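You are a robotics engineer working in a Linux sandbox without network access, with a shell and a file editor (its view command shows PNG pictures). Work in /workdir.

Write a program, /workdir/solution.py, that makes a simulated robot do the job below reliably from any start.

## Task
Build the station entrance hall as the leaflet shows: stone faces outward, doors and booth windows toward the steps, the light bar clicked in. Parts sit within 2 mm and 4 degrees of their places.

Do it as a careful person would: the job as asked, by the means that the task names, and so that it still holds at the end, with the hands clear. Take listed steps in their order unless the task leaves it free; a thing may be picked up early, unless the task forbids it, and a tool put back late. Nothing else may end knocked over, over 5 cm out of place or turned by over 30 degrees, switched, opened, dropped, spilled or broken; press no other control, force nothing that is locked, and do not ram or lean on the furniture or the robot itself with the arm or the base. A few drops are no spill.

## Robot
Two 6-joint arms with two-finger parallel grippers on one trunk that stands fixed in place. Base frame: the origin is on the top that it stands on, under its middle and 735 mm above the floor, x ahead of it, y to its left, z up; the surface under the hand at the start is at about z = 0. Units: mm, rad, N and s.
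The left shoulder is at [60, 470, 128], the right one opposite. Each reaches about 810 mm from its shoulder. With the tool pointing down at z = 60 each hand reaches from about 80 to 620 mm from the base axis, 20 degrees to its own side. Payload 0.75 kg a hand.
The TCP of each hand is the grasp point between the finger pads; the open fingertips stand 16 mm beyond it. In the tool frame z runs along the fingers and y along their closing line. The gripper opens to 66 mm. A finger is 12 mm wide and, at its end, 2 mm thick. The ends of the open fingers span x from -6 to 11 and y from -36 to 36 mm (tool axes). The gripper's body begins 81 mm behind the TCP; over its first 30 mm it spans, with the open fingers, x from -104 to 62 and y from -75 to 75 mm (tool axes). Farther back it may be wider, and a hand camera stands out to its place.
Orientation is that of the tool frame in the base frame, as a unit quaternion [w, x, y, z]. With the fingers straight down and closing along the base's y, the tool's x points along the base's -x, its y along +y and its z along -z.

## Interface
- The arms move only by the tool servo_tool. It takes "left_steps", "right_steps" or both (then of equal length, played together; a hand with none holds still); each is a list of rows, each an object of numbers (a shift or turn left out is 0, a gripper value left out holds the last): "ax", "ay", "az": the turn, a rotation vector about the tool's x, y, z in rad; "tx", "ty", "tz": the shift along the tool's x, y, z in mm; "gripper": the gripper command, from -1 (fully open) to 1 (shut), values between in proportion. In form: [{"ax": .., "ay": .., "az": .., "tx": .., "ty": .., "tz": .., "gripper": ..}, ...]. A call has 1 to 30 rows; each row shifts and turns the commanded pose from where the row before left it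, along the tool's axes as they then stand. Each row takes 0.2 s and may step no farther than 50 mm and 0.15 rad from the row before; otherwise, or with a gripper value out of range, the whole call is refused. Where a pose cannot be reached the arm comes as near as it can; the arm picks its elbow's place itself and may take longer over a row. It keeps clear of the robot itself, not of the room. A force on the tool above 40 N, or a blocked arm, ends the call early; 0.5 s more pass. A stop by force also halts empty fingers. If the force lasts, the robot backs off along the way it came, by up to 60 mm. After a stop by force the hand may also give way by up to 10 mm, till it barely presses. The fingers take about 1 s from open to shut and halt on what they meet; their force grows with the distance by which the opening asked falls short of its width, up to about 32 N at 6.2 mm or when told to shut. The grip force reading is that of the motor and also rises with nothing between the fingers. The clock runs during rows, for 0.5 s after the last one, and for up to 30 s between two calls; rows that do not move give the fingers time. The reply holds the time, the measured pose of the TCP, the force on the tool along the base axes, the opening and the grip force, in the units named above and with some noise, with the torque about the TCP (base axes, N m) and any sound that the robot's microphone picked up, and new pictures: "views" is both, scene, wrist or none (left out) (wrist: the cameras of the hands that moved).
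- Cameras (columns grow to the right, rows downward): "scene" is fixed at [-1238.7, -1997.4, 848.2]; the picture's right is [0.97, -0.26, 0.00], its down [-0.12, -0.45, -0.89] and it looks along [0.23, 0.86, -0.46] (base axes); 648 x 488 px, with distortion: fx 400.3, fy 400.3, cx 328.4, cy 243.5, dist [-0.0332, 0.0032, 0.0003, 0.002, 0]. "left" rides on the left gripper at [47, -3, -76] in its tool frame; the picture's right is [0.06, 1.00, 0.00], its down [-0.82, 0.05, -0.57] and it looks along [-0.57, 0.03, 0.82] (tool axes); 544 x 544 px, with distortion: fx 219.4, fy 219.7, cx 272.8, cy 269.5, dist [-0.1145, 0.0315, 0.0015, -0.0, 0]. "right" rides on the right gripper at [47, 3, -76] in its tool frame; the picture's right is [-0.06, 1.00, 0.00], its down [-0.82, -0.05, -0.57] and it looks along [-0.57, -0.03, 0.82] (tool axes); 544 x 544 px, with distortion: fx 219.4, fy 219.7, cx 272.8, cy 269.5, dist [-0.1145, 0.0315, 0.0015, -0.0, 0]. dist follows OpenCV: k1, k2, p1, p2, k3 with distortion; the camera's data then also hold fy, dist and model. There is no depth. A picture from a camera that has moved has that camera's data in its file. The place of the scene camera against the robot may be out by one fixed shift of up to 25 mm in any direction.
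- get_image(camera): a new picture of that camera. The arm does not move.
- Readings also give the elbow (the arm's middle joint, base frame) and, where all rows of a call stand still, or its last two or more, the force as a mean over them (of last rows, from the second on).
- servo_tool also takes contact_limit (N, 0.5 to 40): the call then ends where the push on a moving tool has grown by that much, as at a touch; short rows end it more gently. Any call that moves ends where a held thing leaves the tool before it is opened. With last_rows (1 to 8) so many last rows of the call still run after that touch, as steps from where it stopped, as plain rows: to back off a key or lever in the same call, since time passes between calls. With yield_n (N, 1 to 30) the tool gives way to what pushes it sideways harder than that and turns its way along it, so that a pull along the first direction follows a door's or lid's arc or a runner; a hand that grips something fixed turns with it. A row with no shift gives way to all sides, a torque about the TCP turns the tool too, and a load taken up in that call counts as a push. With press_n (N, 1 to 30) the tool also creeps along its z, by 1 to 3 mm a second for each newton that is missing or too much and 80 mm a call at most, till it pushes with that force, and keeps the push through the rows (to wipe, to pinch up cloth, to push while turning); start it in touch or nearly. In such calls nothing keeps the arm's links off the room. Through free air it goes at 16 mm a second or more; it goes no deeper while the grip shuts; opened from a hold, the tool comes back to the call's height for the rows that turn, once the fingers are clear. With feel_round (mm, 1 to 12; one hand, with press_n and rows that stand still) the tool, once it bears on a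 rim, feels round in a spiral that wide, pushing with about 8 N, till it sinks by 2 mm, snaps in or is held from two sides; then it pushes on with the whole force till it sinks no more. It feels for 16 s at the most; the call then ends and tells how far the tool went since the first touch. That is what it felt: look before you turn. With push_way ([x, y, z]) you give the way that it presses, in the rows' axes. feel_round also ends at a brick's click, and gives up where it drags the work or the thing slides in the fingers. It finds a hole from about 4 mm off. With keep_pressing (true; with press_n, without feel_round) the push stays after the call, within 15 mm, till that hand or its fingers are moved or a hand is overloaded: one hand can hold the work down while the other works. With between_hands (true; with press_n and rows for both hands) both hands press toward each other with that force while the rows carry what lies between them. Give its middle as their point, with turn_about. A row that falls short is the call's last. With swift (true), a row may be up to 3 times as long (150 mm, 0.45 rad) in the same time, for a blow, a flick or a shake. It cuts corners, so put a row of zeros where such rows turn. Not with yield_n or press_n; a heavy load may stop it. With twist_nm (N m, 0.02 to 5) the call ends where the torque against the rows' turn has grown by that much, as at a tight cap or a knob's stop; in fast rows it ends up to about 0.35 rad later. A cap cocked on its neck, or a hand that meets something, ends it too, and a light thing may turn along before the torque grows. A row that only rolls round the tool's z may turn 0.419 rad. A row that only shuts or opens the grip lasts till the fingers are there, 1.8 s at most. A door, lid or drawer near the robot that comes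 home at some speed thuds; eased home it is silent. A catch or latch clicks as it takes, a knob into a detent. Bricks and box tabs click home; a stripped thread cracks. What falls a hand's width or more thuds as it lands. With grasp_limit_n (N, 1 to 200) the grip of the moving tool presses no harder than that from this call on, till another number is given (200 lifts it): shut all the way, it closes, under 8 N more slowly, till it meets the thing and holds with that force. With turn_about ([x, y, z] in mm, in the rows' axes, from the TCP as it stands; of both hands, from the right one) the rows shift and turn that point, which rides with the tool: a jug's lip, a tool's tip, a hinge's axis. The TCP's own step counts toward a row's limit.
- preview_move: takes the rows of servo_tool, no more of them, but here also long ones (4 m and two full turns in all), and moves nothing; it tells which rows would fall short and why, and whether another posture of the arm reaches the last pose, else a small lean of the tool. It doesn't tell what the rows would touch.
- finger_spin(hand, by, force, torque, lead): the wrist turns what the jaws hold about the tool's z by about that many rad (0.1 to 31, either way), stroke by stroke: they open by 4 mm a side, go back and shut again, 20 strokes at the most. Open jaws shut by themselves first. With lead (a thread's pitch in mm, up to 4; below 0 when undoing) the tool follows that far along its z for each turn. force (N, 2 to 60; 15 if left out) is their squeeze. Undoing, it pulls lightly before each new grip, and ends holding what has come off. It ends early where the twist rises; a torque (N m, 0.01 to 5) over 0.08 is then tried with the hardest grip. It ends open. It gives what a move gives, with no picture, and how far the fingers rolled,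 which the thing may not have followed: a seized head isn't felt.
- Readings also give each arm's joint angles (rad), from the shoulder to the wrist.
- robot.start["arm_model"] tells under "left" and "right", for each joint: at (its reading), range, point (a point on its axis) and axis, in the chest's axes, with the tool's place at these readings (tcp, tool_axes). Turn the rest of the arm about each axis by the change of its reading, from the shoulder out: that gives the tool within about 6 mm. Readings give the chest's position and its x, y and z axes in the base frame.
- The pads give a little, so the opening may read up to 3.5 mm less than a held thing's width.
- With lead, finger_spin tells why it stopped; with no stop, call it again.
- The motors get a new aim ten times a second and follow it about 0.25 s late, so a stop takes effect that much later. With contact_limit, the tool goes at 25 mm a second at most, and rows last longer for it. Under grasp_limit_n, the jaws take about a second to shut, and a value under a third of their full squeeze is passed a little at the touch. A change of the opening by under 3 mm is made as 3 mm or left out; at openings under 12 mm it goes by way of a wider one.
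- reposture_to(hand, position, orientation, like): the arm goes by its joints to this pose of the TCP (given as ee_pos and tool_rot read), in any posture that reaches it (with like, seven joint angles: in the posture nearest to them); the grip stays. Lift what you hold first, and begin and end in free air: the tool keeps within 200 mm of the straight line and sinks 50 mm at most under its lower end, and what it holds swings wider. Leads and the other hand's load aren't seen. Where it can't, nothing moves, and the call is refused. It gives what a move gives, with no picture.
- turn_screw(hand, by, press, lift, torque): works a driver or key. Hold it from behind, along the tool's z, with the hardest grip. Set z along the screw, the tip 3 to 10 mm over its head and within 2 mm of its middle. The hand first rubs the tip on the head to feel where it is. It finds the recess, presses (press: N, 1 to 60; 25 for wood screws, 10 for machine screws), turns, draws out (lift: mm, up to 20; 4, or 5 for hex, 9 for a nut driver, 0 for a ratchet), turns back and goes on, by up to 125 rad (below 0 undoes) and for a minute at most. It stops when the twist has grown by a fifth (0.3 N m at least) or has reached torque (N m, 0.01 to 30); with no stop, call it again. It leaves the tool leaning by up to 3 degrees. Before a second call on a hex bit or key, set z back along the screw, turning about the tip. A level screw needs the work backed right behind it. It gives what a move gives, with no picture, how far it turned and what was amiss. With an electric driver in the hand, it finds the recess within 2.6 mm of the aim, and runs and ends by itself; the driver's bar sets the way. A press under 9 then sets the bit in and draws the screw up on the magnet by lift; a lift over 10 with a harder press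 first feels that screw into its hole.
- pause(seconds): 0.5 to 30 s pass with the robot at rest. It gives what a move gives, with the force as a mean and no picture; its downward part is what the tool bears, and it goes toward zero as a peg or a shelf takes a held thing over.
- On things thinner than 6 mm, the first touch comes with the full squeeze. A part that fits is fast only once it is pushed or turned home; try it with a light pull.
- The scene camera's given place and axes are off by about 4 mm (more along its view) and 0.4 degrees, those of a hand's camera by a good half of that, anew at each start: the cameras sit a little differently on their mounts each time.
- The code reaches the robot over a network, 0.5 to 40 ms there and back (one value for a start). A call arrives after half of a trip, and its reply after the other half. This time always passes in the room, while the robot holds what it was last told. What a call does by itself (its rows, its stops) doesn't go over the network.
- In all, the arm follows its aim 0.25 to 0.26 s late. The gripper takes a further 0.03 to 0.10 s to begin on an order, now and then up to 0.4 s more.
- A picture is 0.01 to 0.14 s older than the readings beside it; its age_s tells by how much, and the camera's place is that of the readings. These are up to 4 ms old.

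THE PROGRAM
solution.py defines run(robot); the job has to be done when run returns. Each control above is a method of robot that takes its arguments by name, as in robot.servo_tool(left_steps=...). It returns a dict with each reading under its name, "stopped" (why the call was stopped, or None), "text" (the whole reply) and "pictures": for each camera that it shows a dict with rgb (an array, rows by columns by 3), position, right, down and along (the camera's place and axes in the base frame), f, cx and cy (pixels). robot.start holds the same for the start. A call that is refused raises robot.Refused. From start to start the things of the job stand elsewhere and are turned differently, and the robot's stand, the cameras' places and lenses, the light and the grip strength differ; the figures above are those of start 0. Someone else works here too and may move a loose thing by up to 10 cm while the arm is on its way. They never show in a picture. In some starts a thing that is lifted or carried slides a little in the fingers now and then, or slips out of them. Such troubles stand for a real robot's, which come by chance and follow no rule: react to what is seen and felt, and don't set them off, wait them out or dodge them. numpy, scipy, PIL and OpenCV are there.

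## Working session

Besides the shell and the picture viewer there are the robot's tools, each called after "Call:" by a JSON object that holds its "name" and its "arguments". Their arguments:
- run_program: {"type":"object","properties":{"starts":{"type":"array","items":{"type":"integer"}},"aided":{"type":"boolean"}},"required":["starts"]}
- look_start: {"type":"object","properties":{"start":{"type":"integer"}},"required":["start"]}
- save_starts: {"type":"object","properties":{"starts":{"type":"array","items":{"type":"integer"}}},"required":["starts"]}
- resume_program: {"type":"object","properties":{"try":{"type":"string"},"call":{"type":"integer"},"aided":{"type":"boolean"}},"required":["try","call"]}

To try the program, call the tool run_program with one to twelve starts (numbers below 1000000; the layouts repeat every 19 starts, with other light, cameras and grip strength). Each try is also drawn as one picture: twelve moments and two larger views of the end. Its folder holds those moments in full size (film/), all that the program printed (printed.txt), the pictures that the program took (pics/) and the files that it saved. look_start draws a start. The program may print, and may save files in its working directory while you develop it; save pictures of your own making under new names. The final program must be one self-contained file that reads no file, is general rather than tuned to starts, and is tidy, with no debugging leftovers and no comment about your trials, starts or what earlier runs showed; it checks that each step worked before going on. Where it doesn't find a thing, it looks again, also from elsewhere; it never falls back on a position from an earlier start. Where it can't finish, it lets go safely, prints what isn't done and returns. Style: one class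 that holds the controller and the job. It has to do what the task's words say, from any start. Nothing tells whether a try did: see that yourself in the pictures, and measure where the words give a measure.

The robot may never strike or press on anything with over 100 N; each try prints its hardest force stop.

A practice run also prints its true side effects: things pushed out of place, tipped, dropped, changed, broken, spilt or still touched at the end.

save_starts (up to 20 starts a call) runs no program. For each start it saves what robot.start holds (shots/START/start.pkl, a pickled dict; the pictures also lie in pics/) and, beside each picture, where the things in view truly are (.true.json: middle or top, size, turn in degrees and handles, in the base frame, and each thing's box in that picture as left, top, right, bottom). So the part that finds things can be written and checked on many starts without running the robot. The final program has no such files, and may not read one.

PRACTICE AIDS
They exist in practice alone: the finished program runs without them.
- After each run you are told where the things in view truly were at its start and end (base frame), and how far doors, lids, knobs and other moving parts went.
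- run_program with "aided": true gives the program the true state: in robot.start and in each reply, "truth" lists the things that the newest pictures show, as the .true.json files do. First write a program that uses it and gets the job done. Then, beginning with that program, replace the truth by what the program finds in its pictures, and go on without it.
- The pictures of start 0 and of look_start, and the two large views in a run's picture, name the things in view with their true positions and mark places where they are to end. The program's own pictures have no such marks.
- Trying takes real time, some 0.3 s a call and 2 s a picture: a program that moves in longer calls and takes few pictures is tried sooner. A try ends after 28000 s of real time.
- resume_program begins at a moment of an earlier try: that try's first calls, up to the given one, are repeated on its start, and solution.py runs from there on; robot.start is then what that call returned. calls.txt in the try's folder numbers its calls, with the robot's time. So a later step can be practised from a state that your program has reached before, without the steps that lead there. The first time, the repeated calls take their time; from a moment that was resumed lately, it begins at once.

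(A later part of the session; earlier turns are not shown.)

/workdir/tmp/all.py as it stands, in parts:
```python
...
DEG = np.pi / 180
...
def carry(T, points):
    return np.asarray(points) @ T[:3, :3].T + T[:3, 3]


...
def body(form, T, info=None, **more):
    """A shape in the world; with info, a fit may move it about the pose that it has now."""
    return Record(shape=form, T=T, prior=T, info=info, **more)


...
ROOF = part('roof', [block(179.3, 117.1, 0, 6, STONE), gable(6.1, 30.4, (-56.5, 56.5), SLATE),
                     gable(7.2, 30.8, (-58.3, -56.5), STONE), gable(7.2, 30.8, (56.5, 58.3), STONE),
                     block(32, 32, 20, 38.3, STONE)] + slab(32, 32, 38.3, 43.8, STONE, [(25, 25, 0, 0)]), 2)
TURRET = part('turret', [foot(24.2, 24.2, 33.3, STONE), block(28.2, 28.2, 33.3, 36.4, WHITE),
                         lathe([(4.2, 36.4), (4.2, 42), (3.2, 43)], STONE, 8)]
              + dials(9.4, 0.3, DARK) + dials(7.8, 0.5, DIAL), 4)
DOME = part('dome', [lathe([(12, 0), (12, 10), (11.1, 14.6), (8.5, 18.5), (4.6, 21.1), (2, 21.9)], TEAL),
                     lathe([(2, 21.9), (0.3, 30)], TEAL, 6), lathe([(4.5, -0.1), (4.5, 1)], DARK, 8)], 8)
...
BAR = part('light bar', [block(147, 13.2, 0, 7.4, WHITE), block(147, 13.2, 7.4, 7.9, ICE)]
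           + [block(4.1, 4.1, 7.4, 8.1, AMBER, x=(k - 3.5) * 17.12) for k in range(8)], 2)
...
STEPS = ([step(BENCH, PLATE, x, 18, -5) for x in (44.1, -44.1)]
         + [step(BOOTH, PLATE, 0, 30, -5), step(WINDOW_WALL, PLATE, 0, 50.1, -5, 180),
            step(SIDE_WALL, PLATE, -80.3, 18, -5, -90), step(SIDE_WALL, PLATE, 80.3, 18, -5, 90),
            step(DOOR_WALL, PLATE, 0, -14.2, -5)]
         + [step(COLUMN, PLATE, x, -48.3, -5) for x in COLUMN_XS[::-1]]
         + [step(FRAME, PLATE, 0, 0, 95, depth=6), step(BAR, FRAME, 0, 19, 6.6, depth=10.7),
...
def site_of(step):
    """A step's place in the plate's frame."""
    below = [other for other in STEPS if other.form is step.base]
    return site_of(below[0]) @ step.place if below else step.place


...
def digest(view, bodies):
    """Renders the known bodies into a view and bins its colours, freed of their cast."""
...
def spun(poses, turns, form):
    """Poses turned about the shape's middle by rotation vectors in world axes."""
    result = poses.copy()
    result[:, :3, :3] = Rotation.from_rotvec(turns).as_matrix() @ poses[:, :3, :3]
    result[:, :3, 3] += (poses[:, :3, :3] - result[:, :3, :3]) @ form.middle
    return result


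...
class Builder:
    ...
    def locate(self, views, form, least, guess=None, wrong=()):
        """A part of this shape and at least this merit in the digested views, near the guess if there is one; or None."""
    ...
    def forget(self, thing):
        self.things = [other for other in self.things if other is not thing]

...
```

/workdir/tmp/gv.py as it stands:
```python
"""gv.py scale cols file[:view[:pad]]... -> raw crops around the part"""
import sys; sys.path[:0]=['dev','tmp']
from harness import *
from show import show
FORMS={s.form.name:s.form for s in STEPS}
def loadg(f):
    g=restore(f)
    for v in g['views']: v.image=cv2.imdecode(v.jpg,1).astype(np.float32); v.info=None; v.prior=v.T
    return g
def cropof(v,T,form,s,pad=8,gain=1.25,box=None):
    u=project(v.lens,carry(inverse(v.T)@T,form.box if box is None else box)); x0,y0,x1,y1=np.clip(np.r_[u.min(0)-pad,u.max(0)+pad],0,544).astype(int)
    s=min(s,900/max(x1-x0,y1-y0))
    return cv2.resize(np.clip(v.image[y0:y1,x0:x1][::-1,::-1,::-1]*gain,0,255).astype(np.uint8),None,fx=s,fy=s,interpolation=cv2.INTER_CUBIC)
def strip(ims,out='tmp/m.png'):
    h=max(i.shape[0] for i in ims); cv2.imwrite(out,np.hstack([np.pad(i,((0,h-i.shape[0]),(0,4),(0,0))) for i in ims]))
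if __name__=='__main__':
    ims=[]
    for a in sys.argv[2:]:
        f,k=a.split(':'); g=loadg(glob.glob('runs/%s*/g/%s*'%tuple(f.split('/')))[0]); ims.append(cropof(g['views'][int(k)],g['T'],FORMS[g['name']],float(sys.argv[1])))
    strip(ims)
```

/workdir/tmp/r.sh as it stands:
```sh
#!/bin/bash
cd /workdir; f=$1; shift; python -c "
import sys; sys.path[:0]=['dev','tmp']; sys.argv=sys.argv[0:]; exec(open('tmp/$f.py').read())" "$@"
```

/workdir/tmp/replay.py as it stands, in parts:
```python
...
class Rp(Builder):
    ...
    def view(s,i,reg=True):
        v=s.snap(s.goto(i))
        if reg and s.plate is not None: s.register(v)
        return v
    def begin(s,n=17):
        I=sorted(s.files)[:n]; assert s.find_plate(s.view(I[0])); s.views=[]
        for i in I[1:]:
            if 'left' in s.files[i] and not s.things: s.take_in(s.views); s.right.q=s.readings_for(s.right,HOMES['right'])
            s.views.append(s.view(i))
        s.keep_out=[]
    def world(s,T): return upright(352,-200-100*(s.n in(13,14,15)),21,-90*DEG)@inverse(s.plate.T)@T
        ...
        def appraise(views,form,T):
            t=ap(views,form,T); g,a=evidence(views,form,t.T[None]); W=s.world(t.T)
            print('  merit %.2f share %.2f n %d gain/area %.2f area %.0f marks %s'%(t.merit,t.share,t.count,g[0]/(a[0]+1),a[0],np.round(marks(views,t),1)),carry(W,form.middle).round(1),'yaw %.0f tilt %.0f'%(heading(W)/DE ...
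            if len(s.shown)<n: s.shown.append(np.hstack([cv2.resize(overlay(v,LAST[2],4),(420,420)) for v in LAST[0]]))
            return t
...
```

```bash
cd /workdir && grep -n -i "light bar\|no grip" runs/043_start85/log.txt | cut -c1-200 | head -30; ls runs/043_start85/*.pkl; cat dev/harness.py | head -150
```

```text
8:    light bar     merit 0.79 share 0.64 at (183.1 -147.9 15.2) yaw -166.8 tilt 165.5
280:#565 942s c227 inspect light bar merit 0.72 share 0.79 front 0.0 at (183.5 -147.2 16.7) yaw -166.9 tilt 165.8
281:Setback: no grip was found for the light bar.
424:#852 1395s c359 === step 14 light bar
425:#861 1412s c362 inspect light bar merit 0.70 share 0.80 front 0.0 at (181.9 -147.7 17.7) yaw -167.6 tilt 166.2
426:#863 1420s c388 take right light bar point [0 0 5] axis [-0. -1. -0.] cost 3.0 tool z [ 0.14 -0.19 -0.97] x [0.97 0.2  0.1 ]
433:#890 1484s c392 inspect light bar merit 0.96 share 0.87 front 0.0 at (132.8 -131.7 4.4) yaw 70.5 tilt 0.0
434:#890 1484s c393 take right light bar point [0 0 5] axis [0. 1. 0.] cost 0.0 tool z [ 0.  0. -1.] x [-0.35 -0.94  0.  ]
524:#1077 1775s c461     light bar share 0.00 n 0 [0.0 0.0 0.0 | 0.0 0.0 0.0]
539:#1113 1835s c474     light bar share 0.00 n 0 [0.0 0.0 0.0 | 0.0 0.0 0.0]
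runs/043_start85/calls.pkl
runs/043_start85/ck_1003.pkl
runs/043_start85/ck_1024.pkl
runs/043_start85/ck_1042.pkl
runs/043_start85/ck_1064.pkl
runs/043_start85/ck_121.pkl
runs/043_start85/ck_139.pkl
runs/043_start85/ck_161.pkl
runs/043_start85/ck_275.pkl
runs/043_start85/ck_304.pkl
runs/043_start85/ck_318.pkl
runs/043_start85/ck_342.pkl
runs/043_start85/ck_355.pkl
runs/043_start85/ck_388.pkl
runs/043_start85/ck_403.pkl
runs/043_start85/ck_425.pkl
runs/043_start85/ck_441.pkl
runs/043_start85/ck_463.pkl
runs/043_start85/ck_476.pkl
runs/043_start85/ck_500.pkl
runs/043_start85/ck_516.pkl
runs/043_start85/ck_59.pkl
runs/043_start85/ck_638.pkl
runs/043_start85/ck_661.pkl
runs/043_start85/ck_675.pkl
runs/043_start85/ck_699.pkl
runs/043_start85/ck_712.pkl
runs/043_start85/ck_734.pkl
runs/043_start85/ck_74.pkl
runs/043_start85/ck_746.pkl
runs/043_start85/ck_769.pkl
runs/043_start85/ck_785.pkl
runs/043_start85/ck_812.pkl
runs/043_start85/ck_831.pkl
runs/043_start85/ck_852.pkl
runs/043_start85/ck_899.pkl
runs/043_start85/ck_923.pkl
runs/043_start85/ck_96.pkl
runs/043_start85/ck_962.pkl
runs/043_start85/ck_984.pkl
"""logging, overlays, truth comparison and checkpoints around src/*"""
import glob,pickle,sys,time,os,io,traceback,resource
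os.environ.setdefault('OMP_NUM_THREADS','1'); os.environ.setdefault('OPENBLAS_NUM_THREADS','1')
SRC=os.environ.get('SRC','/workdir/src')
_code=''.join(open(f).read() for f in sorted(glob.glob(SRC+'/[a-y]_*.py')))
_name='/workdir/tmp/all.py'
if os.path.basename(os.getcwd()).count('_start'):
    _name=os.path.abspath('all.py')
open(_name,'w').write(_code)
exec(compile(_code,_name,'exec'))
cv2.setNumThreads(1)
np.set_printoptions(precision=2,suppress=True,linewidth=170)
def d6(x): return np.r_[x[:3],np.degrees(x[3:])].round(2)
def s6(x): return '[%.1f %.1f %.1f | %.1f %.1f %.1f]'%tuple(d6(x))
def overlay(view,lines,s=3,pad=25,box=None):
    L=[l for l in lines if l.view is view or l.view.image is view.image]
    U=[project(view.lens,carry(inverse(l.view.T)@l.thing.T,l.points)) for l in L]
    if box is None:
        A=np.vstack(U) if U else np.array([[0,0],[544,544]]); box=np.clip(np.r_[A.min(0)-pad,A.max(0)+pad],0,544)
    x0,y0,x1,y1=[int(v) for v in box]
    if x1-x0<8 or y1-y0<8: x0,y0,x1,y1,s=0,0,544,544,1
    s=max(1,min(s,800//max(x1-x0,y1-y0)))
    im=cv2.resize(np.ascontiguousarray(view.image[y0:y1,x0:x1,::-1]).astype(np.uint8),None,fx=s,fy=s,interpolation=cv2.INTER_CUBIC)
    for l,u in zip(L,U):
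        for p,w in zip(((u-[x0,y0]+.5)*s-.5).round().astype(int),l.weight):
            cv2.circle(im,(int(p[0]),int(p[1])),1 if s>2 else 0,(0,255,0) if w>.4 else (0,0,255),-1)
    return np.ascontiguousarray(im[::-1,::-1])
NAMES={'bench':'double bench','booth':'ticket booth','side wall':'short side wall','roof':'gabled roof','turret':'clock turret'}
def _shapes():
    out={}
    for k,v in list(globals().items()):
        if k.isupper():
            if isinstance(v,Record) and hasattr(v,'planes'): out[k]=v
            elif isinstance(v,list):
                for i,w in enumerate(v):
                    if isinstance(w,Record): out['%s.%d'%(k,i)]=w
    return out
SHAPES=_shapes(); IDS={}
for k,v in SHAPES.items(): IDS.setdefault(id(v),k)
class Pk(pickle.Pickler):
    def persistent_id(s,o): return IDS.get(id(o)) if isinstance(o,Record) else None
class Upk(pickle.Unpickler):
    def persistent_load(s,k): return SHAPES[k]
def save(o,f):
    with open(f,'wb') as h: Pk(h).dump(o)
def restore(f): return Upk(open(f,'rb')).load()
def note(r): return ' / '.join(x for x in r['text'].split('\n') if not x.startswith(('left_','right_','clock','chest','truth','right joints','left joints','left:','right:')))[:300]
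LIMITS=dict(wall=600,troubles=3)
class Proxy:
    def __init__(s,robot,n=0): s.robot=robot; s.n=n; s.start=robot.start; s.Refused=robot.Refused; s.t0=time.time(); s.log=[]; s.clock=robot.start.get('clock',0); s.last=[]
    def __getattr__(s,k):
        f=getattr(s.robot,k)
        def call(**kw):
            s.n+=1
            if time.time()-s.t0>LIMITS['wall']: raise KeyboardInterrupt('wall limit')
            if time.process_time()>LIMITS.get('cpu',1e9): raise KeyboardInterrupt('cpu limit')
            try: r=f(**kw)
            except s.robot.Refused as e: print('  REFUSED',k,str(e)[:200]); raise
            s.clock=r.get('clock',s.clock)
            if r.get('truth'): s.last=r['truth']
            s.log.append((s.n,k,{a:(b if not a.endswith('steps') else len(b)) for a,b in kw.items()},{a:b for a,b in r.items() if a!='pictures'}))
            if k=='servo_tool':
                t=note(r)
                if r['stopped'] or 'heard' in t or 'click' in t or 'thud' in t or 'sound' in t or 'out of reach' in t: print('   #%d STOP/NOTE'%s.n,r['stopped'],'|',t)
            return r
        return call
_fit=fit; LAST=[]
def fit(views,things,others):
    lines=_fit(views,things,others); LAST[:]=[views,things,lines]; return lines
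class Dev(Builder):
    verbose=1
    def __init__(s,robot,resume=None):
        os.makedirs('o',exist_ok=True); s.t0=time.time(); s.verbose=1
        if resume:
            s.robot=Proxy(robot,resume[1]); s.reply=robot.start; vars(s).update(restore('/workdir/runs/%s/ck_%d.pkl'%resume))
            for t in s.things: t.racked=getattr(t,'racked',t.shape.high[2]>90 and not t.done)
        else: super().__init__(Proxy(robot))
    def say(s,*a): print('#%d %.0fs c%.0f'%(s.robot.n,s.robot.clock,time.process_time()),*a)
    def checkpoint(s):
        st={k:v for k,v in vars(s).items() if k not in('robot','reply','views','t0','verbose')}; st['views']=[]
        save(st,'ck_%d.pkl'%s.robot.n)
    def true_plate(s):
        n=int(os.getcwd().split('start')[-1])%19
        return upright(352,-200-100*(n in(13,14,15)),21,-90*DEG)
    def versus(s,thing):
        T=s.true_plate()@inverse(s.plate.T)@thing.T; form=thing.shape; c=carry(T,form.middle)
        C=[t for t in s.robot.last if t['name']==NAMES.get(form.name,form.name)]; tilt=np.degrees(np.arccos(np.clip(T[2,2],-1,1)))
        at='at (%.1f %.1f %.1f) yaw %.1f tilt %.1f'%(*c,heading(T)/DEG,tilt)
        if not C: return at
        t=min(C,key=lambda t:np.linalg.norm(t['centre']-c)); m=360/form.turns if form is not DOME else 1e-3; dy=(heading(T)/DEG-t['yaw']+m/2)%m-m/2
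        bad=np.linalg.norm(c-t['centre'])>4 or (abs(dy)>6 and t['tilt']<40) or abs(tilt-t['tilt'])>8
        return at+' truth %s %.0f %d'%(np.array(t['centre']),t['yaw'],t['tilt'])+' BAD'*bool(bad)
    def pics(s,tag,thing):
        views,things,lines=LAST
        for v in views:
            u=project(v.lens,carry(inverse(v.T)@thing.T,thing.shape.box)); b=np.clip(np.r_[u.min(0)-40,u.max(0)+40],0,544)
            cv2.imwrite('o/%04d_%s_%s.jpg'%(s.robot.n,tag,v.arm.name[0]),overlay(v,lines,3,box=b),[1,90])
    def dump(s,tag,thing,views):
        os.makedirs('g',exist_ok=True); W=s.plate.T@inverse(s.true_plate()); c=carry(inverse(W)@thing.T,thing.shape.middle)
        C=[t for t in s.robot.last if t['name']==NAMES.get(thing.shape.name,thing.shape.name)]; t=min(C,key=lambda t:np.linalg.norm(t['centre']-c)) if C else None
        save(dict(name=thing.shape.name,T=thing.T,W=W,truth=t,held=thing is s.right.held,goal=getattr(s,'goal',None),others=[body(b.shape,b.T) for b in s.scenery+s.things if b is not thing],
             views=[Record(T=v.T,lens=v.lens,screens=v.screens,hand=v.arm.name,jpg=cv2.imencode('.jpg',v.image.astype(np.uint8),[1,97,cv2.IMWRITE_JPEG_SAMPLING_FACTOR,cv2.IMWRITE_JPEG_SAMPLING_FACTOR_444])[1]) for v in views]),'g/%04d_%s_%s.pkl'%(s.robot.n,tag,thing.shape.name.replace(' ','')))
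    def set_up(s):
        super().set_up(); s.say('set up; missing',[f.name for f in s.missing()])
        for t in s.things: print('    %-13s merit %.2f share %.2f'%(t.shape.name,t.merit,t.share),s.versus(t))
        sd=np.sqrt(np.diag(s.doubt))
        for a in s.arms: print('   ',a.name,'joints',np.degrees(s.errors[a.slot][:6]),'base',s6(s.errors[a.slot][12:18]),'eye',s6(s.errors[a.slot][18:]),'sd',s6(sd[a.slot][18:]))
    def register(s,v):
        n=len(s.fixes); super().register(v)
        if s.verbose>2: s.say('register',v.arm.name,len(s.fixes)>n,'share %.2f n %d'%(v.share,v.count),s6(offset(v.T,v.prior)))
    def persist(s,tries,task,*args):
        n=getattr(task,'__name__','')
        if n=='install': s.checkpoint(); s.say('=== step',[t is s.pending()[0] for t in STEPS].index(True),s.pending()[0].form.name)
        elif n=='straighten': s.checkpoint(); s.say('=== step 98 final')
        elif n=='make_way' and args[0] is FRAME: s.say('=== step 99 way')
        def counted(*a):
            try: return task(*a)
            except Trouble:
                LIMITS['seen']=LIMITS.get('seen',0)+1
                if LIMITS['seen']>LIMITS.get('total',99): traceback.print_exc(limit=0,file=sys.stdout); raise KeyboardInterrupt('too many setbacks')
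                raise
        return super().persist(min(tries,LIMITS['troubles']),counted,*args)
    def straighten(s,bound):
        s.final=1; r=super().straighten(LIMITS.pop('bound',bound)); s.final=0; s.say('straight',r); return r
    def verify(s,thing): s.say('VERIFY',thing.shape.name,'share %.2f n %d'%(thing.share,thing.count)); return super().verify(thing)
    def inspect(s,thing):
        f=super().inspect(thing); s.say('inspect',thing.shape.name,'NONE' if f is None else 'merit %.2f share %.2f front %.1f '%(f.merit,f.share,f.front)+s.versus(f)); return f
    def refine(s,views,thing,info):
        T=thing.T; super().refine(views,thing,info)
        if getattr(s,'taking',0): s.say('  refine share %.2f n %d'%(thing.share,thing.count),s6(offset(thing.T,T))); s.pics('take',thing); s.dump('take',thing,views)
    def grasp(s,arm,thing,grip):
        G=thing.T@inverse(grip.hold); s.say('take',arm.name,thing.shape.name,'point',grip.point,'axis',grip.axis,'cost %.1f'%grip.cost,'tool z',G[:3,2],'x',G[:3,0]); s.taking=1
        try: ok=super().grasp(arm,thing,grip)
        finally: s.taking=0
        s.say('  taken' if ok else '  no way','opening %.1f'%arm.opening, s6(offset(arm.hold,grip.hold)) if ok else ''); return ok
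    def sights(s,views,learn=True):
        P=[v.T for v in views]; V=super().sights(views,learn); s.cams=' '.join('%.1f/%.2f'%(np.linalg.norm(v.T[:3,3]-p[:3,3]),v.share) for v,p in zip(V,P))
        low=sorted((t.share,t.count,t.shape.name[:6]) for t in s.things if t.done and t.count>15)
        if low: s.cams+=' low %.2f/%d/%s'%low[0]
        if getattr(s,'final',0) and not s.right.held:
            s.dump('final',s.things[-1],V)
            for t in s.things:
                if t.done and t.place[2,3]>50: s.say('   ',t.shape.name,'share %.2f n %d'%(t.share,t.count),s6(offset(t.T,t.place)))
        return V
    def gauge(s,thing,views,close,wide):
        T=thing.T; V=super().gauge(thing,views,close,wide); tries,q=s.trials; del s.trials; best=[t for t in tries if t.views is V][0]
        s.say('  gauge n %d'%best.count,' '.join('%s%.2f/%.1f(%.1f)'%('*'*(t is best),t.share,g,np.abs(carry(t.T,thing.shape.box)-carry(T,thing.shape.box)).max()) for t,g in zip(tries,q)),'change',s6(offset(thing.T,T)),'cams',s.cams)
        print('          ',s.versus(thing),*(['goal',s6(offset(thing.T,s.goal))] if getattr(s,'goal',None) is not None else []))
        LAST[:]=[V,[best],best.lines]; thing.shape is BOOTH and print('    front vote %.1f'%marks(V,thing)[0]); s.pics('gauge',thing); s.dump('gauge',thing,views); return V
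    def seat(s,step,base,place):
```

```bash
cd /workdir; ls runs/044_start109 runs/044_start109/film; sed -n 150,260p dev/harness.py; cat src/d_vision2.py
```

```text
runs/044_start109:
calls.txt
film
film.png
pics
printed.txt
solution.py

runs/044_start109/film:
00_0s.png
01_38s.png
02_103s.png
03_156s.png
04_239s.png
05_345s.png
06_488s.png
07_681s.png
08_942s.png
09_1102s.png
10_1292s.png
11_1498s.png
    def seat(s,step,base,place):
        s.goal=place; s.checkpoint()
        try: return super().seat(step,base,place)
        finally: s.goal=None
    def bring(s,arm,T,step=10,**o):
        r=super().bring(arm,T,step,**o)
        if getattr(s,'goal',None) is not None: s.say('  bring to %.1f ->'%(T[2,3]-s.goal[2,3]),s6(offset(arm.held.T,s.goal)),'F',arm.force)
        return r
    def press(s,arm,forces):
        n=len(s.robot.log); T=s.tool(arm); r=super().press(arm,forces); P=[np.array(x[3]['right_ee_pos'])-s.robot.log[n-1][3]['right_ee_pos'] for x in s.robot.log[n:]]
        s.say('  press',r,' '.join('(%.1f %.1f %.1f)F%.0f'%(*p,x[3]['right_contact_force'][2]) for p,x in zip(P,s.robot.log[n:]))); return r
    def watch(s,T):
        r=super().watch(T); s.say('  watch from',(s.blank(s.left,s.left.q).T[:3,3]-T[:3,3]).round(),len(r)); return r
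    def set_down(s,arm,T):
        s.say('set down at',T[:3,3].round(),'up',T[2,:3].round(1)); return super().set_down(arm,T)
def main(robot,job,cls=None,resume=None):
    out=sys.stdout; sys.stdout=open('log.txt','w',buffering=1); b=None
    try:
        b=(cls or Dev)(robot,resume); job(b)
    except BaseException: traceback.print_exc(file=sys.stdout); print(traceback.format_exc().strip().split('\n')[-1][:150],file=out)
    finally:
        if b is not None:
            b.say('END wall %.0f rss %d MB'%(time.time()-b.t0,resource.getrusage(0).ru_maxrss/1024)); pickle.dump(b.robot.log,open('calls.pkl','wb'))
        sys.stdout=out
class Clumsy(Dev):
    """lets go on purpose: LIMITS['drops'] = {(step, 'lift' | 'hover')}"""
    def due(s,phase):
        k=([t is s.pending()[0] for t in STEPS].index(True),phase) if s.pending() else None
        if k in LIMITS['drops'] and s.right.held is not None and s.right.held.shape is s.pending()[0].form: LIMITS['drops'].remove(k); return True
    def drop(s,arm):
        s.say('DROP',arm.held.shape.name,'from',arm.held.T[:3,3].round()); s.grip(arm,max(arm.opening+8,13)); s.robot.pause(seconds=1); s.grip(arm,0); s.check_grip(arm); s.say('  caught again')
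    def grasp(s,arm,thing,grip):
        ok=super().grasp(arm,thing,grip)
        if ok and arm is s.right and s.due('lift'): s.bring(arm,shifted(arm.held.T,Z*28)); s.drop(arm)
        return ok
    def watch(s,T):
        if s.due('hover'): s.drop(s.right)
        return super().watch(T)
    def install(s):
        if [t is s.pending()[0] for t in STEPS].index(True)>LIMITS.get('last',99): raise KeyboardInterrupt('done')
        return super().install()
# Searching goes by colour: a pose scores where its pixels fit the part better than they fit
# what is known to stand there. Colours are binned by red/green, blue/green and brightness.

TONE_LOW, TONE_STEP, TONE_BINS = np.array([-0.9, -0.9, 2.5]), np.array([0.03, 0.03, 0.1]), (60, 42, 32)
STRANGE = 5.0
ROWS = 400
# What is known is rendered in cells of two by two pixels; CELLS holds each pixel's cell.
CELL_CENTRES = np.stack(np.meshgrid(np.arange(0.5, COLUMNS, 2), np.arange(0.5, ROWS, 2)), -1).reshape(-1, 2)
CELLS = (np.arange(ROWS)[:, None] // 2 * (COLUMNS // 2) + np.arange(COLUMNS) // 2).ravel()


def tone(rgb):
    r, g, b = np.moveaxis(np.log(rgb + 4.0), -1, 0)
    return np.stack([r - g, b - g, (r + g + b) / 3], -1)


def greenest(rgb):
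    """The colour of the greenest tenth of a picture."""
    pixels = cv2.resize(rgb[:ROWS], None, fx=1 / 8, fy=1 / 8, interpolation=cv2.INTER_AREA).reshape(-1, 3)
    return np.median(pixels[np.argsort(tone(pixels)[:, 0])[len(pixels) // 30:len(pixels) // 7]], 0)


def facing(normal_z):
    return (normal_z > 0.25).astype(int) + (normal_z > 0.7)


def oddness_table():
    """How odd each binned colour is for each stuff, on an upright, a sloping and a level face."""
    tones = TONE_LOW + (np.indices(TONE_BINS).reshape(3, -1).T + 0.5) * TONE_STEP
    table = np.zeros((len(COLOURS), 3, len(tones)), np.float32)
    for stuff, (level, shadow) in product(range(len(COLOURS)), enumerate((1, 0.45, 0))):
        usual = tone(COLOURS[stuff])
        hue = 0.035 + 0.03 * shadow + 0.13 * np.abs(usual[:2]).max() + 0.05 * max(4.5 - usual[2], 0)
        miss = tones - usual - shadow * np.array([0.01, -0.08, -0.66])
        miss /= np.c_[np.full((len(miss), 2), hue), np.where(miss[:, 2] < 0, 0.45, 0.2 + 0.15 * shadow)]
        table[stuff, level] = np.minimum(2.5 * np.log1p((miss ** 2).sum(1) / 3) + 0.5 * shadow, STRANGE)
    table[ANY] = 1.5
    return table


ODDNESS = oddness_table()


def digest(view, bodies):
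    """Renders the known bodies into a view and bins its colours, freed of their cast."""
    view.rays = (rays_of(view.lens, CELL_CENTRES) @ view.T[:3, :3].T).astype(np.float32)
    view.reach = np.full(len(view.rays), np.inf, np.float32)
    view.stuff, view.level = np.zeros((2, len(view.rays)), np.int8)
    paint(view, view.screens + bodies)
    tones = tone(view.image[:ROWS])
    plain = np.isin(view.stuff, (MAT, TABLE))
    tints = (tones[::2, ::2].reshape(-1, 3) - tone(COLOURS)[view.stuff])[plain]
    tints = tints[(np.abs(tints) < (0.2, 0.16, 0.6)).all(1)]
    tones -= np.median(tints, 0) + (0, 0, 0.02) if len(tints) > 2000 else 0
    view.bins = np.ravel_multi_index(np.moveaxis(((tones - TONE_LOW) / TONE_STEP).astype(int), -1, 0),
                                     TONE_BINS, 'clip').ravel().astype(np.int32)


def paint(view, bodies):
    reach, _, stuff, normal = cast(bodies, view.T[:3, 3], view.rays)
    k = reach < view.reach
    view.reach[k], view.stuff[k], view.level[k] = reach[k], stuff[k], facing(normal[k, 2])
    view.odd = None


def sight(view, points):
    """The pixel's index for points in the camera's frame, and whether nothing known hides them."""
    u, v = np.moveaxis((project(view.lens.astype(np.float32), points) + 0.5).astype(int), -1, 0)
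    inside = (points[..., 2] > 10) & (u >= 0) & (u < COLUMNS) & (v >= 0) & (v < ROWS)
    pixel = (v * COLUMNS + u) * inside
    distance = np.sqrt(np.einsum('...i,...i', points, points))
    return pixel, inside & (distance < view.reach[CELLS[pixel]] + 6), distance


def oddness(view):
    """How odd each pixel is for the known bodies at it or next to it, lit or in shadow."""
    if view.odd is None:
        view.odd, width = STRANGE, COLUMNS // 2
        for step in (0, -1, 1, -width, width):
            cell = np.clip(CELLS + step, 0, len(view.stuff) - 1)
            lit, shaded = (ODDNESS[view.stuff[cell], level, view.bins] for level in (view.level[cell], 0))
            view.odd = np.minimum(view.odd, np.minimum(lit, shaded + 0.5) + 0.5 * bool(step))
    return view.odd


def evidence(views, form, poses, thin=1):
    """For each pose of a shape, how much better it explains the views, and its area in them."""
    points, normals, stuffs, areas = (a[::thin] for a in vars(form.skin).values())
    gain, area = np.zeros((2, len(poses)))
    level = facing(poses[:, 2, :3] @ normals.T)
    for view in views:
        M = (inverse(view.T) @ poses).astype(np.float32)
        middle = M[:, :3, :3] @ form.middle + M[:, :3, 3]
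        k = np.flatnonzero((middle[:, 2] > 0) & (middle[:, 1] < middle[:, 2]) & ((middle ** 2).sum(1) < 520 ** 2))
        turn = M[k, :3, :3].transpose(0, 2, 1)
        P = points.astype(np.float32) @ turn + M[k, None, :3, 3]
        pixel, seen, distance = sight(view, P)
        slant = np.maximum(-np.einsum('...i,...i', P, normals.astype(np.float32) @ turn), 0) / distance
        weight = seen * slant * areas * thin * (view.lens[0] / np.maximum(distance, 100)) ** 2
        gain[k] += (weight * (oddness(view)[pixel] - ODDNESS[stuffs, level[k], view.bins[pixel]])).sum(1)
        area[k] += weight.sum(1)
    return gain, area


def promise(views, form, points):
    """How well the colours seen at each point speak for a shape there."""
    best = ODDNESS[np.unique(form.skin.stuffs)].min((0, 1))
    total, count = np.zeros((2, len(points)))
    for view in views:
        pixel, seen, distance = sight(view, carry(inverse(view.T), points).astype(np.float32))
        seen &= distance < 520
        total += seen * (oddness(view)[pixel] - best[view.bins[pixel]] - 1)
        count += seen
    return np.maximum(total / (count + 1.5), 0)


def marks(views, thing):
    """Two votes on a part: that its front is where it is taken to be, and that it has red doors.

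    The booth's front has the windows; a wall's stone face has light pediments over the upper windows.
    """
    if thing.shape is BOOTH:
        return np.subtract(*evidence(views, BOOTH, np.array([thing.T, thing.T @ HALF_TURN]))[0]) / 100, 0
    if 'wall' not in thing.shape.name:
        return 0, 0
    bays, votes = BAYS[np.abs(BAYS) < thing.shape.high[0]], np.zeros(2)
    spots = ((-3, 87.5), (3, 87.5), (-15.3, 87.5), (15.3, 87.5), (-4, 29), (4, 29))
    for view, side in product(views, (-1, 1)):
        M = inverse(view.T) @ thing.T
        P = carry(M, [[(x + dx, 3.2 * side, z) for dx, z in spots] for x in bays])
        _, seen, distance = sight(view, P)
        red, _, light = tone(pick(view.image, project(view.lens, P))).T
        weight = np.maximum(-side * P[:, 0] @ M[:3, 1] / distance[:, 0] - 0.3, 0)
        relief = light[:2].mean(0) - light[2:4].mean(0)
        votes += (-side * (weight * seen[:, :4].all(1)) @ np.clip(relief / 0.06 - 1, -1, 1),
                  (weight * seen[:, 4:].all(1) * (np.abs(bays) < 40)) @ np.clip(red[4:].mean(0) / 0.2 - 1, -1, 1))
    return votes


def spun(poses, turns, form):
    """Poses turned about the shape's middle by rotation vectors in world axes."""
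    result = poses.copy()
    result[:, :3, :3] = Rotation.from_rotvec(turns).as_matrix() @ poses[:, :3, :3]
    result[:, :3, 3] += (poses[:, :3, :3] - result[:, :3, :3]) @ form.middle
    return result


def jittered(poses, spread, random):
    """Poses nudged at random with this covariance."""
    x = random.multivariate_normal(np.zeros(6), spread, len(poses))
    result = poses.copy()
    result[:, :3, :3] = Rotation.from_rotvec(x[:, 3:]).as_matrix() @ poses[:, :3, :3]
    result[:, :3, 3] += x[:, :3]
    return result


def evolve(poses, rate, vary, rounds=14, keep=24):
    """Improves poses by varying the best of them, by less and less; returns the best one."""
    scores = rate(poses, 5)
    poses = poses[np.argsort(-scores)[:keep * 6]]
    scores = rate(poses, 1)
    for scale in np.geomspace(1, 0.12, rounds):
        best = np.argsort(-scores)[:max(int(keep * scale), 5)]
        young = vary(poses[np.resize(best, 130)], scale)
        poses, scores = np.vstack([poses[best], young]), np.r_[scores[best], rate(young, 1)]
    return poses[scores.argmax()]
```

```bash
cd /workdir && cat src/d_vision.py; cat tmp/end.py
```

```text
# -------------------------------------------------------------------- vision

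COLUMNS = 544
LIGHTS = ((0.35, 0.75), (0.55, 1), (0.9, 1.05))  # on upright and on level faces: dim, usual, bright
SPAN = 8.0  # so many pixels along an edge count as one measurement


def project(lens, points):
    """The pixels of points given in the camera's frame."""
    fx, fy, cx, cy, k1, k2, p1, p2 = lens
    z = np.maximum(points[..., 2], 1e-3)
    x, y = points[..., 0] / z, points[..., 1] / z
    r = np.minimum(x * x + y * y, 9)
    g = 1 + r * (k1 + k2 * r)
    return np.stack([fx * (x * g + 2 * p1 * x * y + p2 * (r + 2 * x * x)) + cx,
                     fy * (y * g + p1 * (r + 2 * y * y) + 2 * p2 * x * y) + cy], -1)


def rays_of(lens, pixels):
    rays = np.concatenate([(pixels - lens[2:4]) / lens[:2], np.ones_like(pixels[..., :1])], -1)
    for _ in range(20):
        rays[..., :2] -= 0.9 * (project(lens, rays) - pixels) / lens[:2]
    return rays / np.linalg.norm(rays, axis=-1, keepdims=True)


def pick(image, pixels):
    pixels = pixels.astype(np.float32)
    return cv2.remap(image, pixels[..., 0], pixels[..., 1], cv2.INTER_CUBIC,
                     borderMode=cv2.BORDER_REPLICATE).astype(np.float32)


def outline(view, thing, others):
    """The edge points of a body that should show in a view, with their expected contrast."""
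    s, M = thing.shape, inverse(view.T) @ thing.T
    P = carry(M, s.points)
    front1, front2 = (((n @ M[:3, :3].T) * P).sum(1) < 0 for n in (s.n1, s.n2))
    uv = project(view.lens, P)
    k = np.flatnonzero(((front1 != front2) | (front1 & ((s.n1 * s.n2).sum(1) < 0.8))) & (P[:, 2] > 10)
                       & (uv.min(1) > 5) & (uv[:, 0] < COLUMNS - 6) & (uv[:, 1] < 440))
    P, uv, along = P[k], uv[k], s.along[k] @ M[:3, :3].T
    tangent = (project(view.lens, P + 0.1 * along) - uv) / 0.1
    length = np.linalg.norm(tangent, axis=1) + 1e-9
    normal = tangent[:, ::-1] * (-1, 1) / length[:, None]
    side = np.cross(P, along)
    side /= np.linalg.norm(side, axis=1, keepdims=True) + 1e-9
    rate = ((project(view.lens, P + 0.2 * side) - uv) * normal).sum(1, keepdims=True) / 0.2 + 1e-9
    probes = np.vstack([P + side / rate * d for d in (-1, 1, 0, -4, 4)])
    distance = np.linalg.norm(probes, axis=1)
    bodies = [thing] + [b for b in others if b is not thing] + view.screens
    rays = probes / distance[:, None] @ view.T[:3, :3].T
    hit = cast(bodies, view.T[:3, 3], rays)
    reach, who, stuff, distance, slant = (a.reshape(5, -1) for a in (*hit[:3], distance, -(rays * hit[3]).sum(1)))
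    dim, usual, bright = (shade(hit[2], hit[3], light).reshape(5, len(k), 3) for light in LIGHTS)
    contrast = usual[1] - usual[0]
    ok = ((reach[2] > distance[2] - 0.6) & (stuff != HIDDEN).all(0) & (who[:2] == 0).any(0)
          & ((who[:2] != 0).any(0) | (slant[:2] > 0.2).all(0)) & (length > 0.2) & (np.abs(contrast).max(1) > 12)
          & ((who[:2] == 0) | (reach[:2] > distance[2] - 1.5)).all(0))
    extremes = np.where((stuff[0] == stuff[1])[:, None], contrast, [dim[1] - bright[0], bright[1] - dim[0]])
    extremes *= (stuff[:2] != ANY).all(0)[:, None]
    return Record(view=view, thing=thing, index=k[ok], points=s.points[k[ok]], uv=uv[ok],
                  normal=normal[ok], extremes=extremes[:, ok], gain=(side * rate)[ok], depth=P[ok, 2],
                  span=np.minimum(length[ok], SPAN) / SPAN)


def find_edges(line, reach, count=4):
    """Adds to an outline the offsets and strengths of the edges found across it."""
    steps = np.arange(-reach - 1.5, reach + 1.6, 0.5)
    across = line.uv[:, None] + steps[:, None] * line.normal[:, None]
    tangent = line.normal[:, None, ::-1] * (1, -1)
    profile = sum(pick(line.view.image, across + s * tangent) for s in (-1, 0, 1)) / 3
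    light = (np.maximum(profile, 0) / 255) ** 2.2
    after, before = light[:, 3:] + light[:, 2:-1], light[:, 1:-2] + light[:, :-3]
    slope = np.linalg.norm(after - before, axis=2) * (np.einsum('nkc,enc->enk', after - before, line.extremes) >= 0).any(0)
    a, b, c = slope[:, :-2], slope[:, 1:-1], slope[:, 2:]
    strength = b * 58 * ((after + before).mean(2)[:, 1:-1] / 4 + 0.004) ** -0.545
    strength *= (b > a) & (b >= c) & (strength > 5)
    place = steps[2:-3] + 0.25 + 0.25 * np.clip((a - c) / np.minimum(a - 2 * b + c, -1e-6), -2, 2)
    best = np.argsort(-strength, 1)[:, :count]
    line.offsets = np.take_along_axis(place, best, 1)
    line.strengths = np.minimum(np.abs(np.take_along_axis(strength, best, 1)), 60) ** 1.5
    return line


def agreement(line, M, sigma):
    """Each outline point's miss in pixels and its weight, with the body at M in the camera."""
    P = carry(M, line.points)
    miss = line.offsets - ((line.gain * P).sum(1) * line.depth / P[:, 2])[:, None]
    weight = line.strengths * np.exp(-0.5 * (miss / sigma) ** 2)
    total = weight.sum(1)
    return (weight * miss).sum(1) / (total + 1e-9), total / (total + 40)


def leverage(line, item):
    """How far a nudge of the line's body, or of its view, moves each point across the outline."""
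    P, g = carry(line.thing.T, line.points), line.gain @ line.view.T[:3, :3].T
    return np.c_[g, np.cross(P - item.T[:3, 3], g)] * (1 if item is line.thing else -1)


def fit(views, things, others):
    """Moves the views, and the things that are free, till outlines and pictures agree.

    The search across the outlines begins as wide as the poses are in doubt and then narrows. Each view
    and thing gets the count of its measurements, the share of them that were found, and its covariance.
    """
    free = [item for item in views + things if item.info is not None]
    slot = {id(item): slice(6 * i, 6 * i + 6) for i, item in enumerate(free)}
    world = list({id(b): b for b in things + others}.values())
    for scale in (1, 0.4, 0.16, 0.06):
        lines = [line for view in views for thing in things for line in [outline(view, thing, world)] if len(line.uv)]
        for line in lines:
            line.free = [item for item in (line.thing, line.view) if item.info is not None]
            spread = sum(((J @ np.linalg.inv(item.info)) * J).sum(1).mean()
                         for item in line.free for J in [leverage(line, item)])
            line.sigma = scale * min(np.sqrt(spread), 7)
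            find_edges(line, max(round(2 * line.sigma), 3))
        for shrink in (1, 0.75, 0.55):
            H, pull = np.zeros((6 * len(free),) * 2), np.zeros(6 * len(free))
            for item in free:
                H[slot[id(item)], slot[id(item)]] = item.info
                pull[slot[id(item)]] = item.info @ offset(item.prior, item.T)
            for line in lines:
                sigma = max(line.sigma, 1.3) * shrink
                line.miss, line.weight = agreement(line, inverse(line.view.T) @ line.thing.T, sigma)
                J = np.zeros((len(line.uv), len(pull)))
                for item in line.free:
                    J[:, slot[id(item)]] = leverage(line, item)
                weighted = J.T * line.span * line.weight / sigma ** 2
                H += weighted @ J
                pull += weighted @ line.miss
            step = np.linalg.solve(H, pull)
            for item in free:
                item.T = nudge(item.T, step[slot[id(item)]])
        if all(line.sigma <= 1.3 for line in lines):
            break
    spread = np.linalg.inv(H)
    for item in views + things:
        own = [line for line in lines if item is line.thing or item is line.view]
        item.count = sum(line.span.sum() for line in own)
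        item.share = sum(line.span @ line.weight for line in own) / max(item.count, 1)
        item.spread = spread[slot[id(item)], slot[id(item)]] if item.info is not None else None
    return lines

import pickle,glob,sys,numpy as np
for f in sorted(glob.glob('runs/%s*/calls.pkl'%sys.argv[1])):
    L=pickle.load(open(f,'rb')); last={}
    for n,k,kw,r in L:
        for t in r.get('truth') or []: last[t['name']]=t
    print(f.split('/')[1],' '.join('%s%s/%d'%(k.split()[-1][:5],[int(x) for x in t['centre']],t['tilt']) for k,t in last.items() if any(w in k for w in ('podium','plate','frame','roof','turret','dome'))))
```

```bash
cd /workdir && cat > tmp/t2.py <<'E'
from replay import *
b=Rp('044_start104'); b.begin()
keep=[t for t in b.things if any(t.shape is f for f in (ROOF,TURRET,DOME,BAR))]
b.things=keep+[body(s.form,b.plate.T@site_of(s),done=s,place=b.plate.T@site_of(s),base=b.plate,doubted=False,racked=False) for s in STEPS[:14]]
bar=[t for t in b.things if t.shape is BAR][0]; b.forget(bar)
I=sorted(b.files); print(I[-30:])
def rep(f):
    if f is None: return 'None'
    W=b.world(f.T); return 'merit %.2f share %.2f %s up %s'%(f.merit,f.share,carry(W,BAR.middle).round(1),W[2,:3].round(2))
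for ids in ((877,880),(886,889),(894,897)):
    views=[b.view(i) for i in ids]
    for v in views: digest(v,b.scenery+b.things)
    good=b.appraise(views,BAR,bar.T).T
    for roll in (0,45,90,135,180,-135,-90,-45):
        T=spun(good[None],good[None,:3,0]*roll*DEG,BAR)[0]
        for k in range(3): t=b.appraise(views,BAR,T); T=t.T
        print(ids,roll,rep(t),'| locate',rep(b.locate(views,BAR,0.36,T)))
E
time bash tmp/r.sh t2
```

```text
[781, 782, 788, 789, 793, 794, 800, 803, 808, 811, 818, 821, 826, 829, 834, 837, 844, 847, 852, 855, 860, 863, 868, 871, 877, 880, 886, 889, 894, 897]
(877, 880) 0 merit 0.94 share 0.87 [ 182.3 -147.9   13.4] up [-0.11 -0.    0.99] | locate merit 0.95 share 0.88 [ 182.3 -147.9   13.5] up [-0.11  0.01  0.99]
(877, 880) 45 merit 0.96 share 0.89 [ 182.3 -147.9   13.5] up [-0.11 -0.    0.99] | locate merit 0.95 share 0.87 [ 182.3 -147.9   13.4] up [-0.11 -0.    0.99]
(877, 880) 90 merit 0.84 share 0.86 [ 183.9 -147.    17.9] up [-0.14  0.99  0.03] | locate merit 0.85 share 0.86 [ 183.9 -147.    18. ] up [-0.14  0.99  0.03]
(877, 880) 135 merit 0.75 share 0.77 [ 183.1 -147.7   15. ] up [-0.15  0.98 -0.12] | locate merit 0.76 share 0.77 [ 183.3 -147.7   13.9] up [-0.13  0.98 -0.12]
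(877, 880) 180 merit 0.77 share 0.84 [ 183.2 -147.5   16.7] up [-0.12  0.05 -0.99] | locate merit 0.77 share 0.84 [ 183.1 -147.6   16.8] up [-0.12  0.07 -0.99]
(877, 880) -135 merit 0.81 share 0.80 [ 183.1 -146.8   13.2] up [-0.11 -0.95 -0.29] | locate merit 0.80 share 0.81 [ 182.5 -146.8   12.5] up [-0.12 -0.95 -0.28]
(877, 880) -90 merit 0.86 share 0.86 [ 183.6 -147.6   13.8] up [-0.11 -0.99 -0.12] | locate merit 0.86 share 0.86 [ 183.6 -147.6   13.8] up [-0.11 -0.99 -0.11]
(877, 880) -45 merit 0.96 share 0.89 [ 182.3 -147.9   13.5] up [-0.11 -0.    0.99] | locate merit 0.95 share 0.88 [ 182.3 -147.9   13.5] up [-0.11  0.01  0.99]
(886, 889) 0 merit 0.92 share 0.87 [ 182.5 -148.4   14.3] up [-0.11  0.21  0.97] | locate merit 0.92 share 0.87 [ 182.5 -148.4   14.3] up [-0.11  0.2   0.97]
(886, 889) 45 merit 0.47 share 0.59 [ 181.1 -148.7   17.8] up [-0.23  0.62  0.75] | locate merit 0.88 share 0.84 [ 182.3 -148.4   14.8] up [-0.13  0.3   0.94]
(886, 889) 90 merit 0.85 share 0.87 [ 183.  -147.5   12. ] up [-0.1   0.99  0.01] | locate merit 0.82 share 0.84 [ 183.  -147.4   11.4] up [-0.1   0.99 -0.06]
(886, 889) 135 merit 0.66 share 0.79 [ 184.4 -147.7   18.8] up [-0.11  0.18 -0.98] | locate merit 0.66 share 0.79 [ 184.4 -147.7   18.8] up [-0.11  0.18 -0.98]
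(886, 889) 180 merit 0.65 share 0.70 [ 182.  -146.7   12.6] up [-0.12  0.21 -0.97] | locate merit 0.67 share 0.72 [ 182.4 -148.9   13.1] up [-0.12 -0.22 -0.97]
(886, 889) -135 merit 0.84 share 0.85 [ 183.2 -148.1   11.8] up [-0.1  -0.99 -0.05] | locate merit 0.84 share 0.86 [ 183.2 -147.9   12. ] up [-0.1  -0.99  0.02]
(886, 889) -90 merit 0.84 share 0.86 [ 183.2 -147.9   12. ] up [-0.1  -0.99  0.02] | locate merit 0.85 share 0.86 [ 183.2 -148.1   11.7] up [-0.1  -0.99 -0.05]
(886, 889) -45 merit 0.90 share 0.85 [ 182.3 -147.5   14.2] up [-0.11 -0.13  0.99] | locate merit 0.89 share 0.83 [ 182.3 -147.5   14. ] up [-0.12 -0.14  0.98]
(894, 897) 0 merit 0.92 share 0.86 [ 182.7 -148.4   14.3] up [-0.11  0.21  0.97] | locate merit 0.92 share 0.86 [ 182.7 -148.4   14.3] up [-0.11  0.21  0.97]
(894, 897) 45 merit 0.50 share 0.61 [ 184.3 -147.5   21.4] up [-0.12  0.84  0.53] | locate merit 0.90 share 0.85 [ 182.3 -147.3   14.2] up [-0.11 -0.18  0.98]
(894, 897) 90 merit 0.85 share 0.87 [ 183.1 -147.5   12.1] up [-0.1   0.99  0.01] | locate merit 0.85 share 0.86 [ 183.1 -147.3   11.8] up [-0.1   0.99 -0.07]
(894, 897) 135 merit 0.65 share 0.79 [ 184.5 -147.6   19. ] up [-0.11  0.18 -0.98] | locate merit 0.90 share 0.85 [ 182.3 -147.3   14.3] up [-0.11 -0.19  0.97]
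(894, 897) 180 merit 0.64 share 0.77 [ 184.2 -147.7   18.9] up [-0.11  0.16 -0.98] | locate merit 0.88 share 0.83 [ 182.4 -147.6   14. ] up [0.12 0.11 0.99]
(894, 897) -135 merit 0.66 share 0.67 [ 184.4 -147.4   14.4] up [-0.09 -1.    0.02] | locate merit 0.74 share 0.74 [ 183.9 -147.8   13. ] up [-0.08 -1.   -0.02]
(894, 897) -90 merit 0.84 share 0.85 [ 183.2 -147.9   12.2] up [-0.1  -0.99  0.02] | locate merit 0.85 share 0.85 [ 183.4 -148.    12. ] up [-0.1  -0.99 -0.05]
(894, 897) -45 merit 0.90 share 0.85 [ 182.3 -147.2   14.2] up [-0.11 -0.19  0.98] | locate merit 0.90 share 0.85 [ 182.3 -147.3   14.2] up [-0.12 -0.18  0.98]
real	0m58.099s
user	0m57.054s
sys	0m0.212s
```

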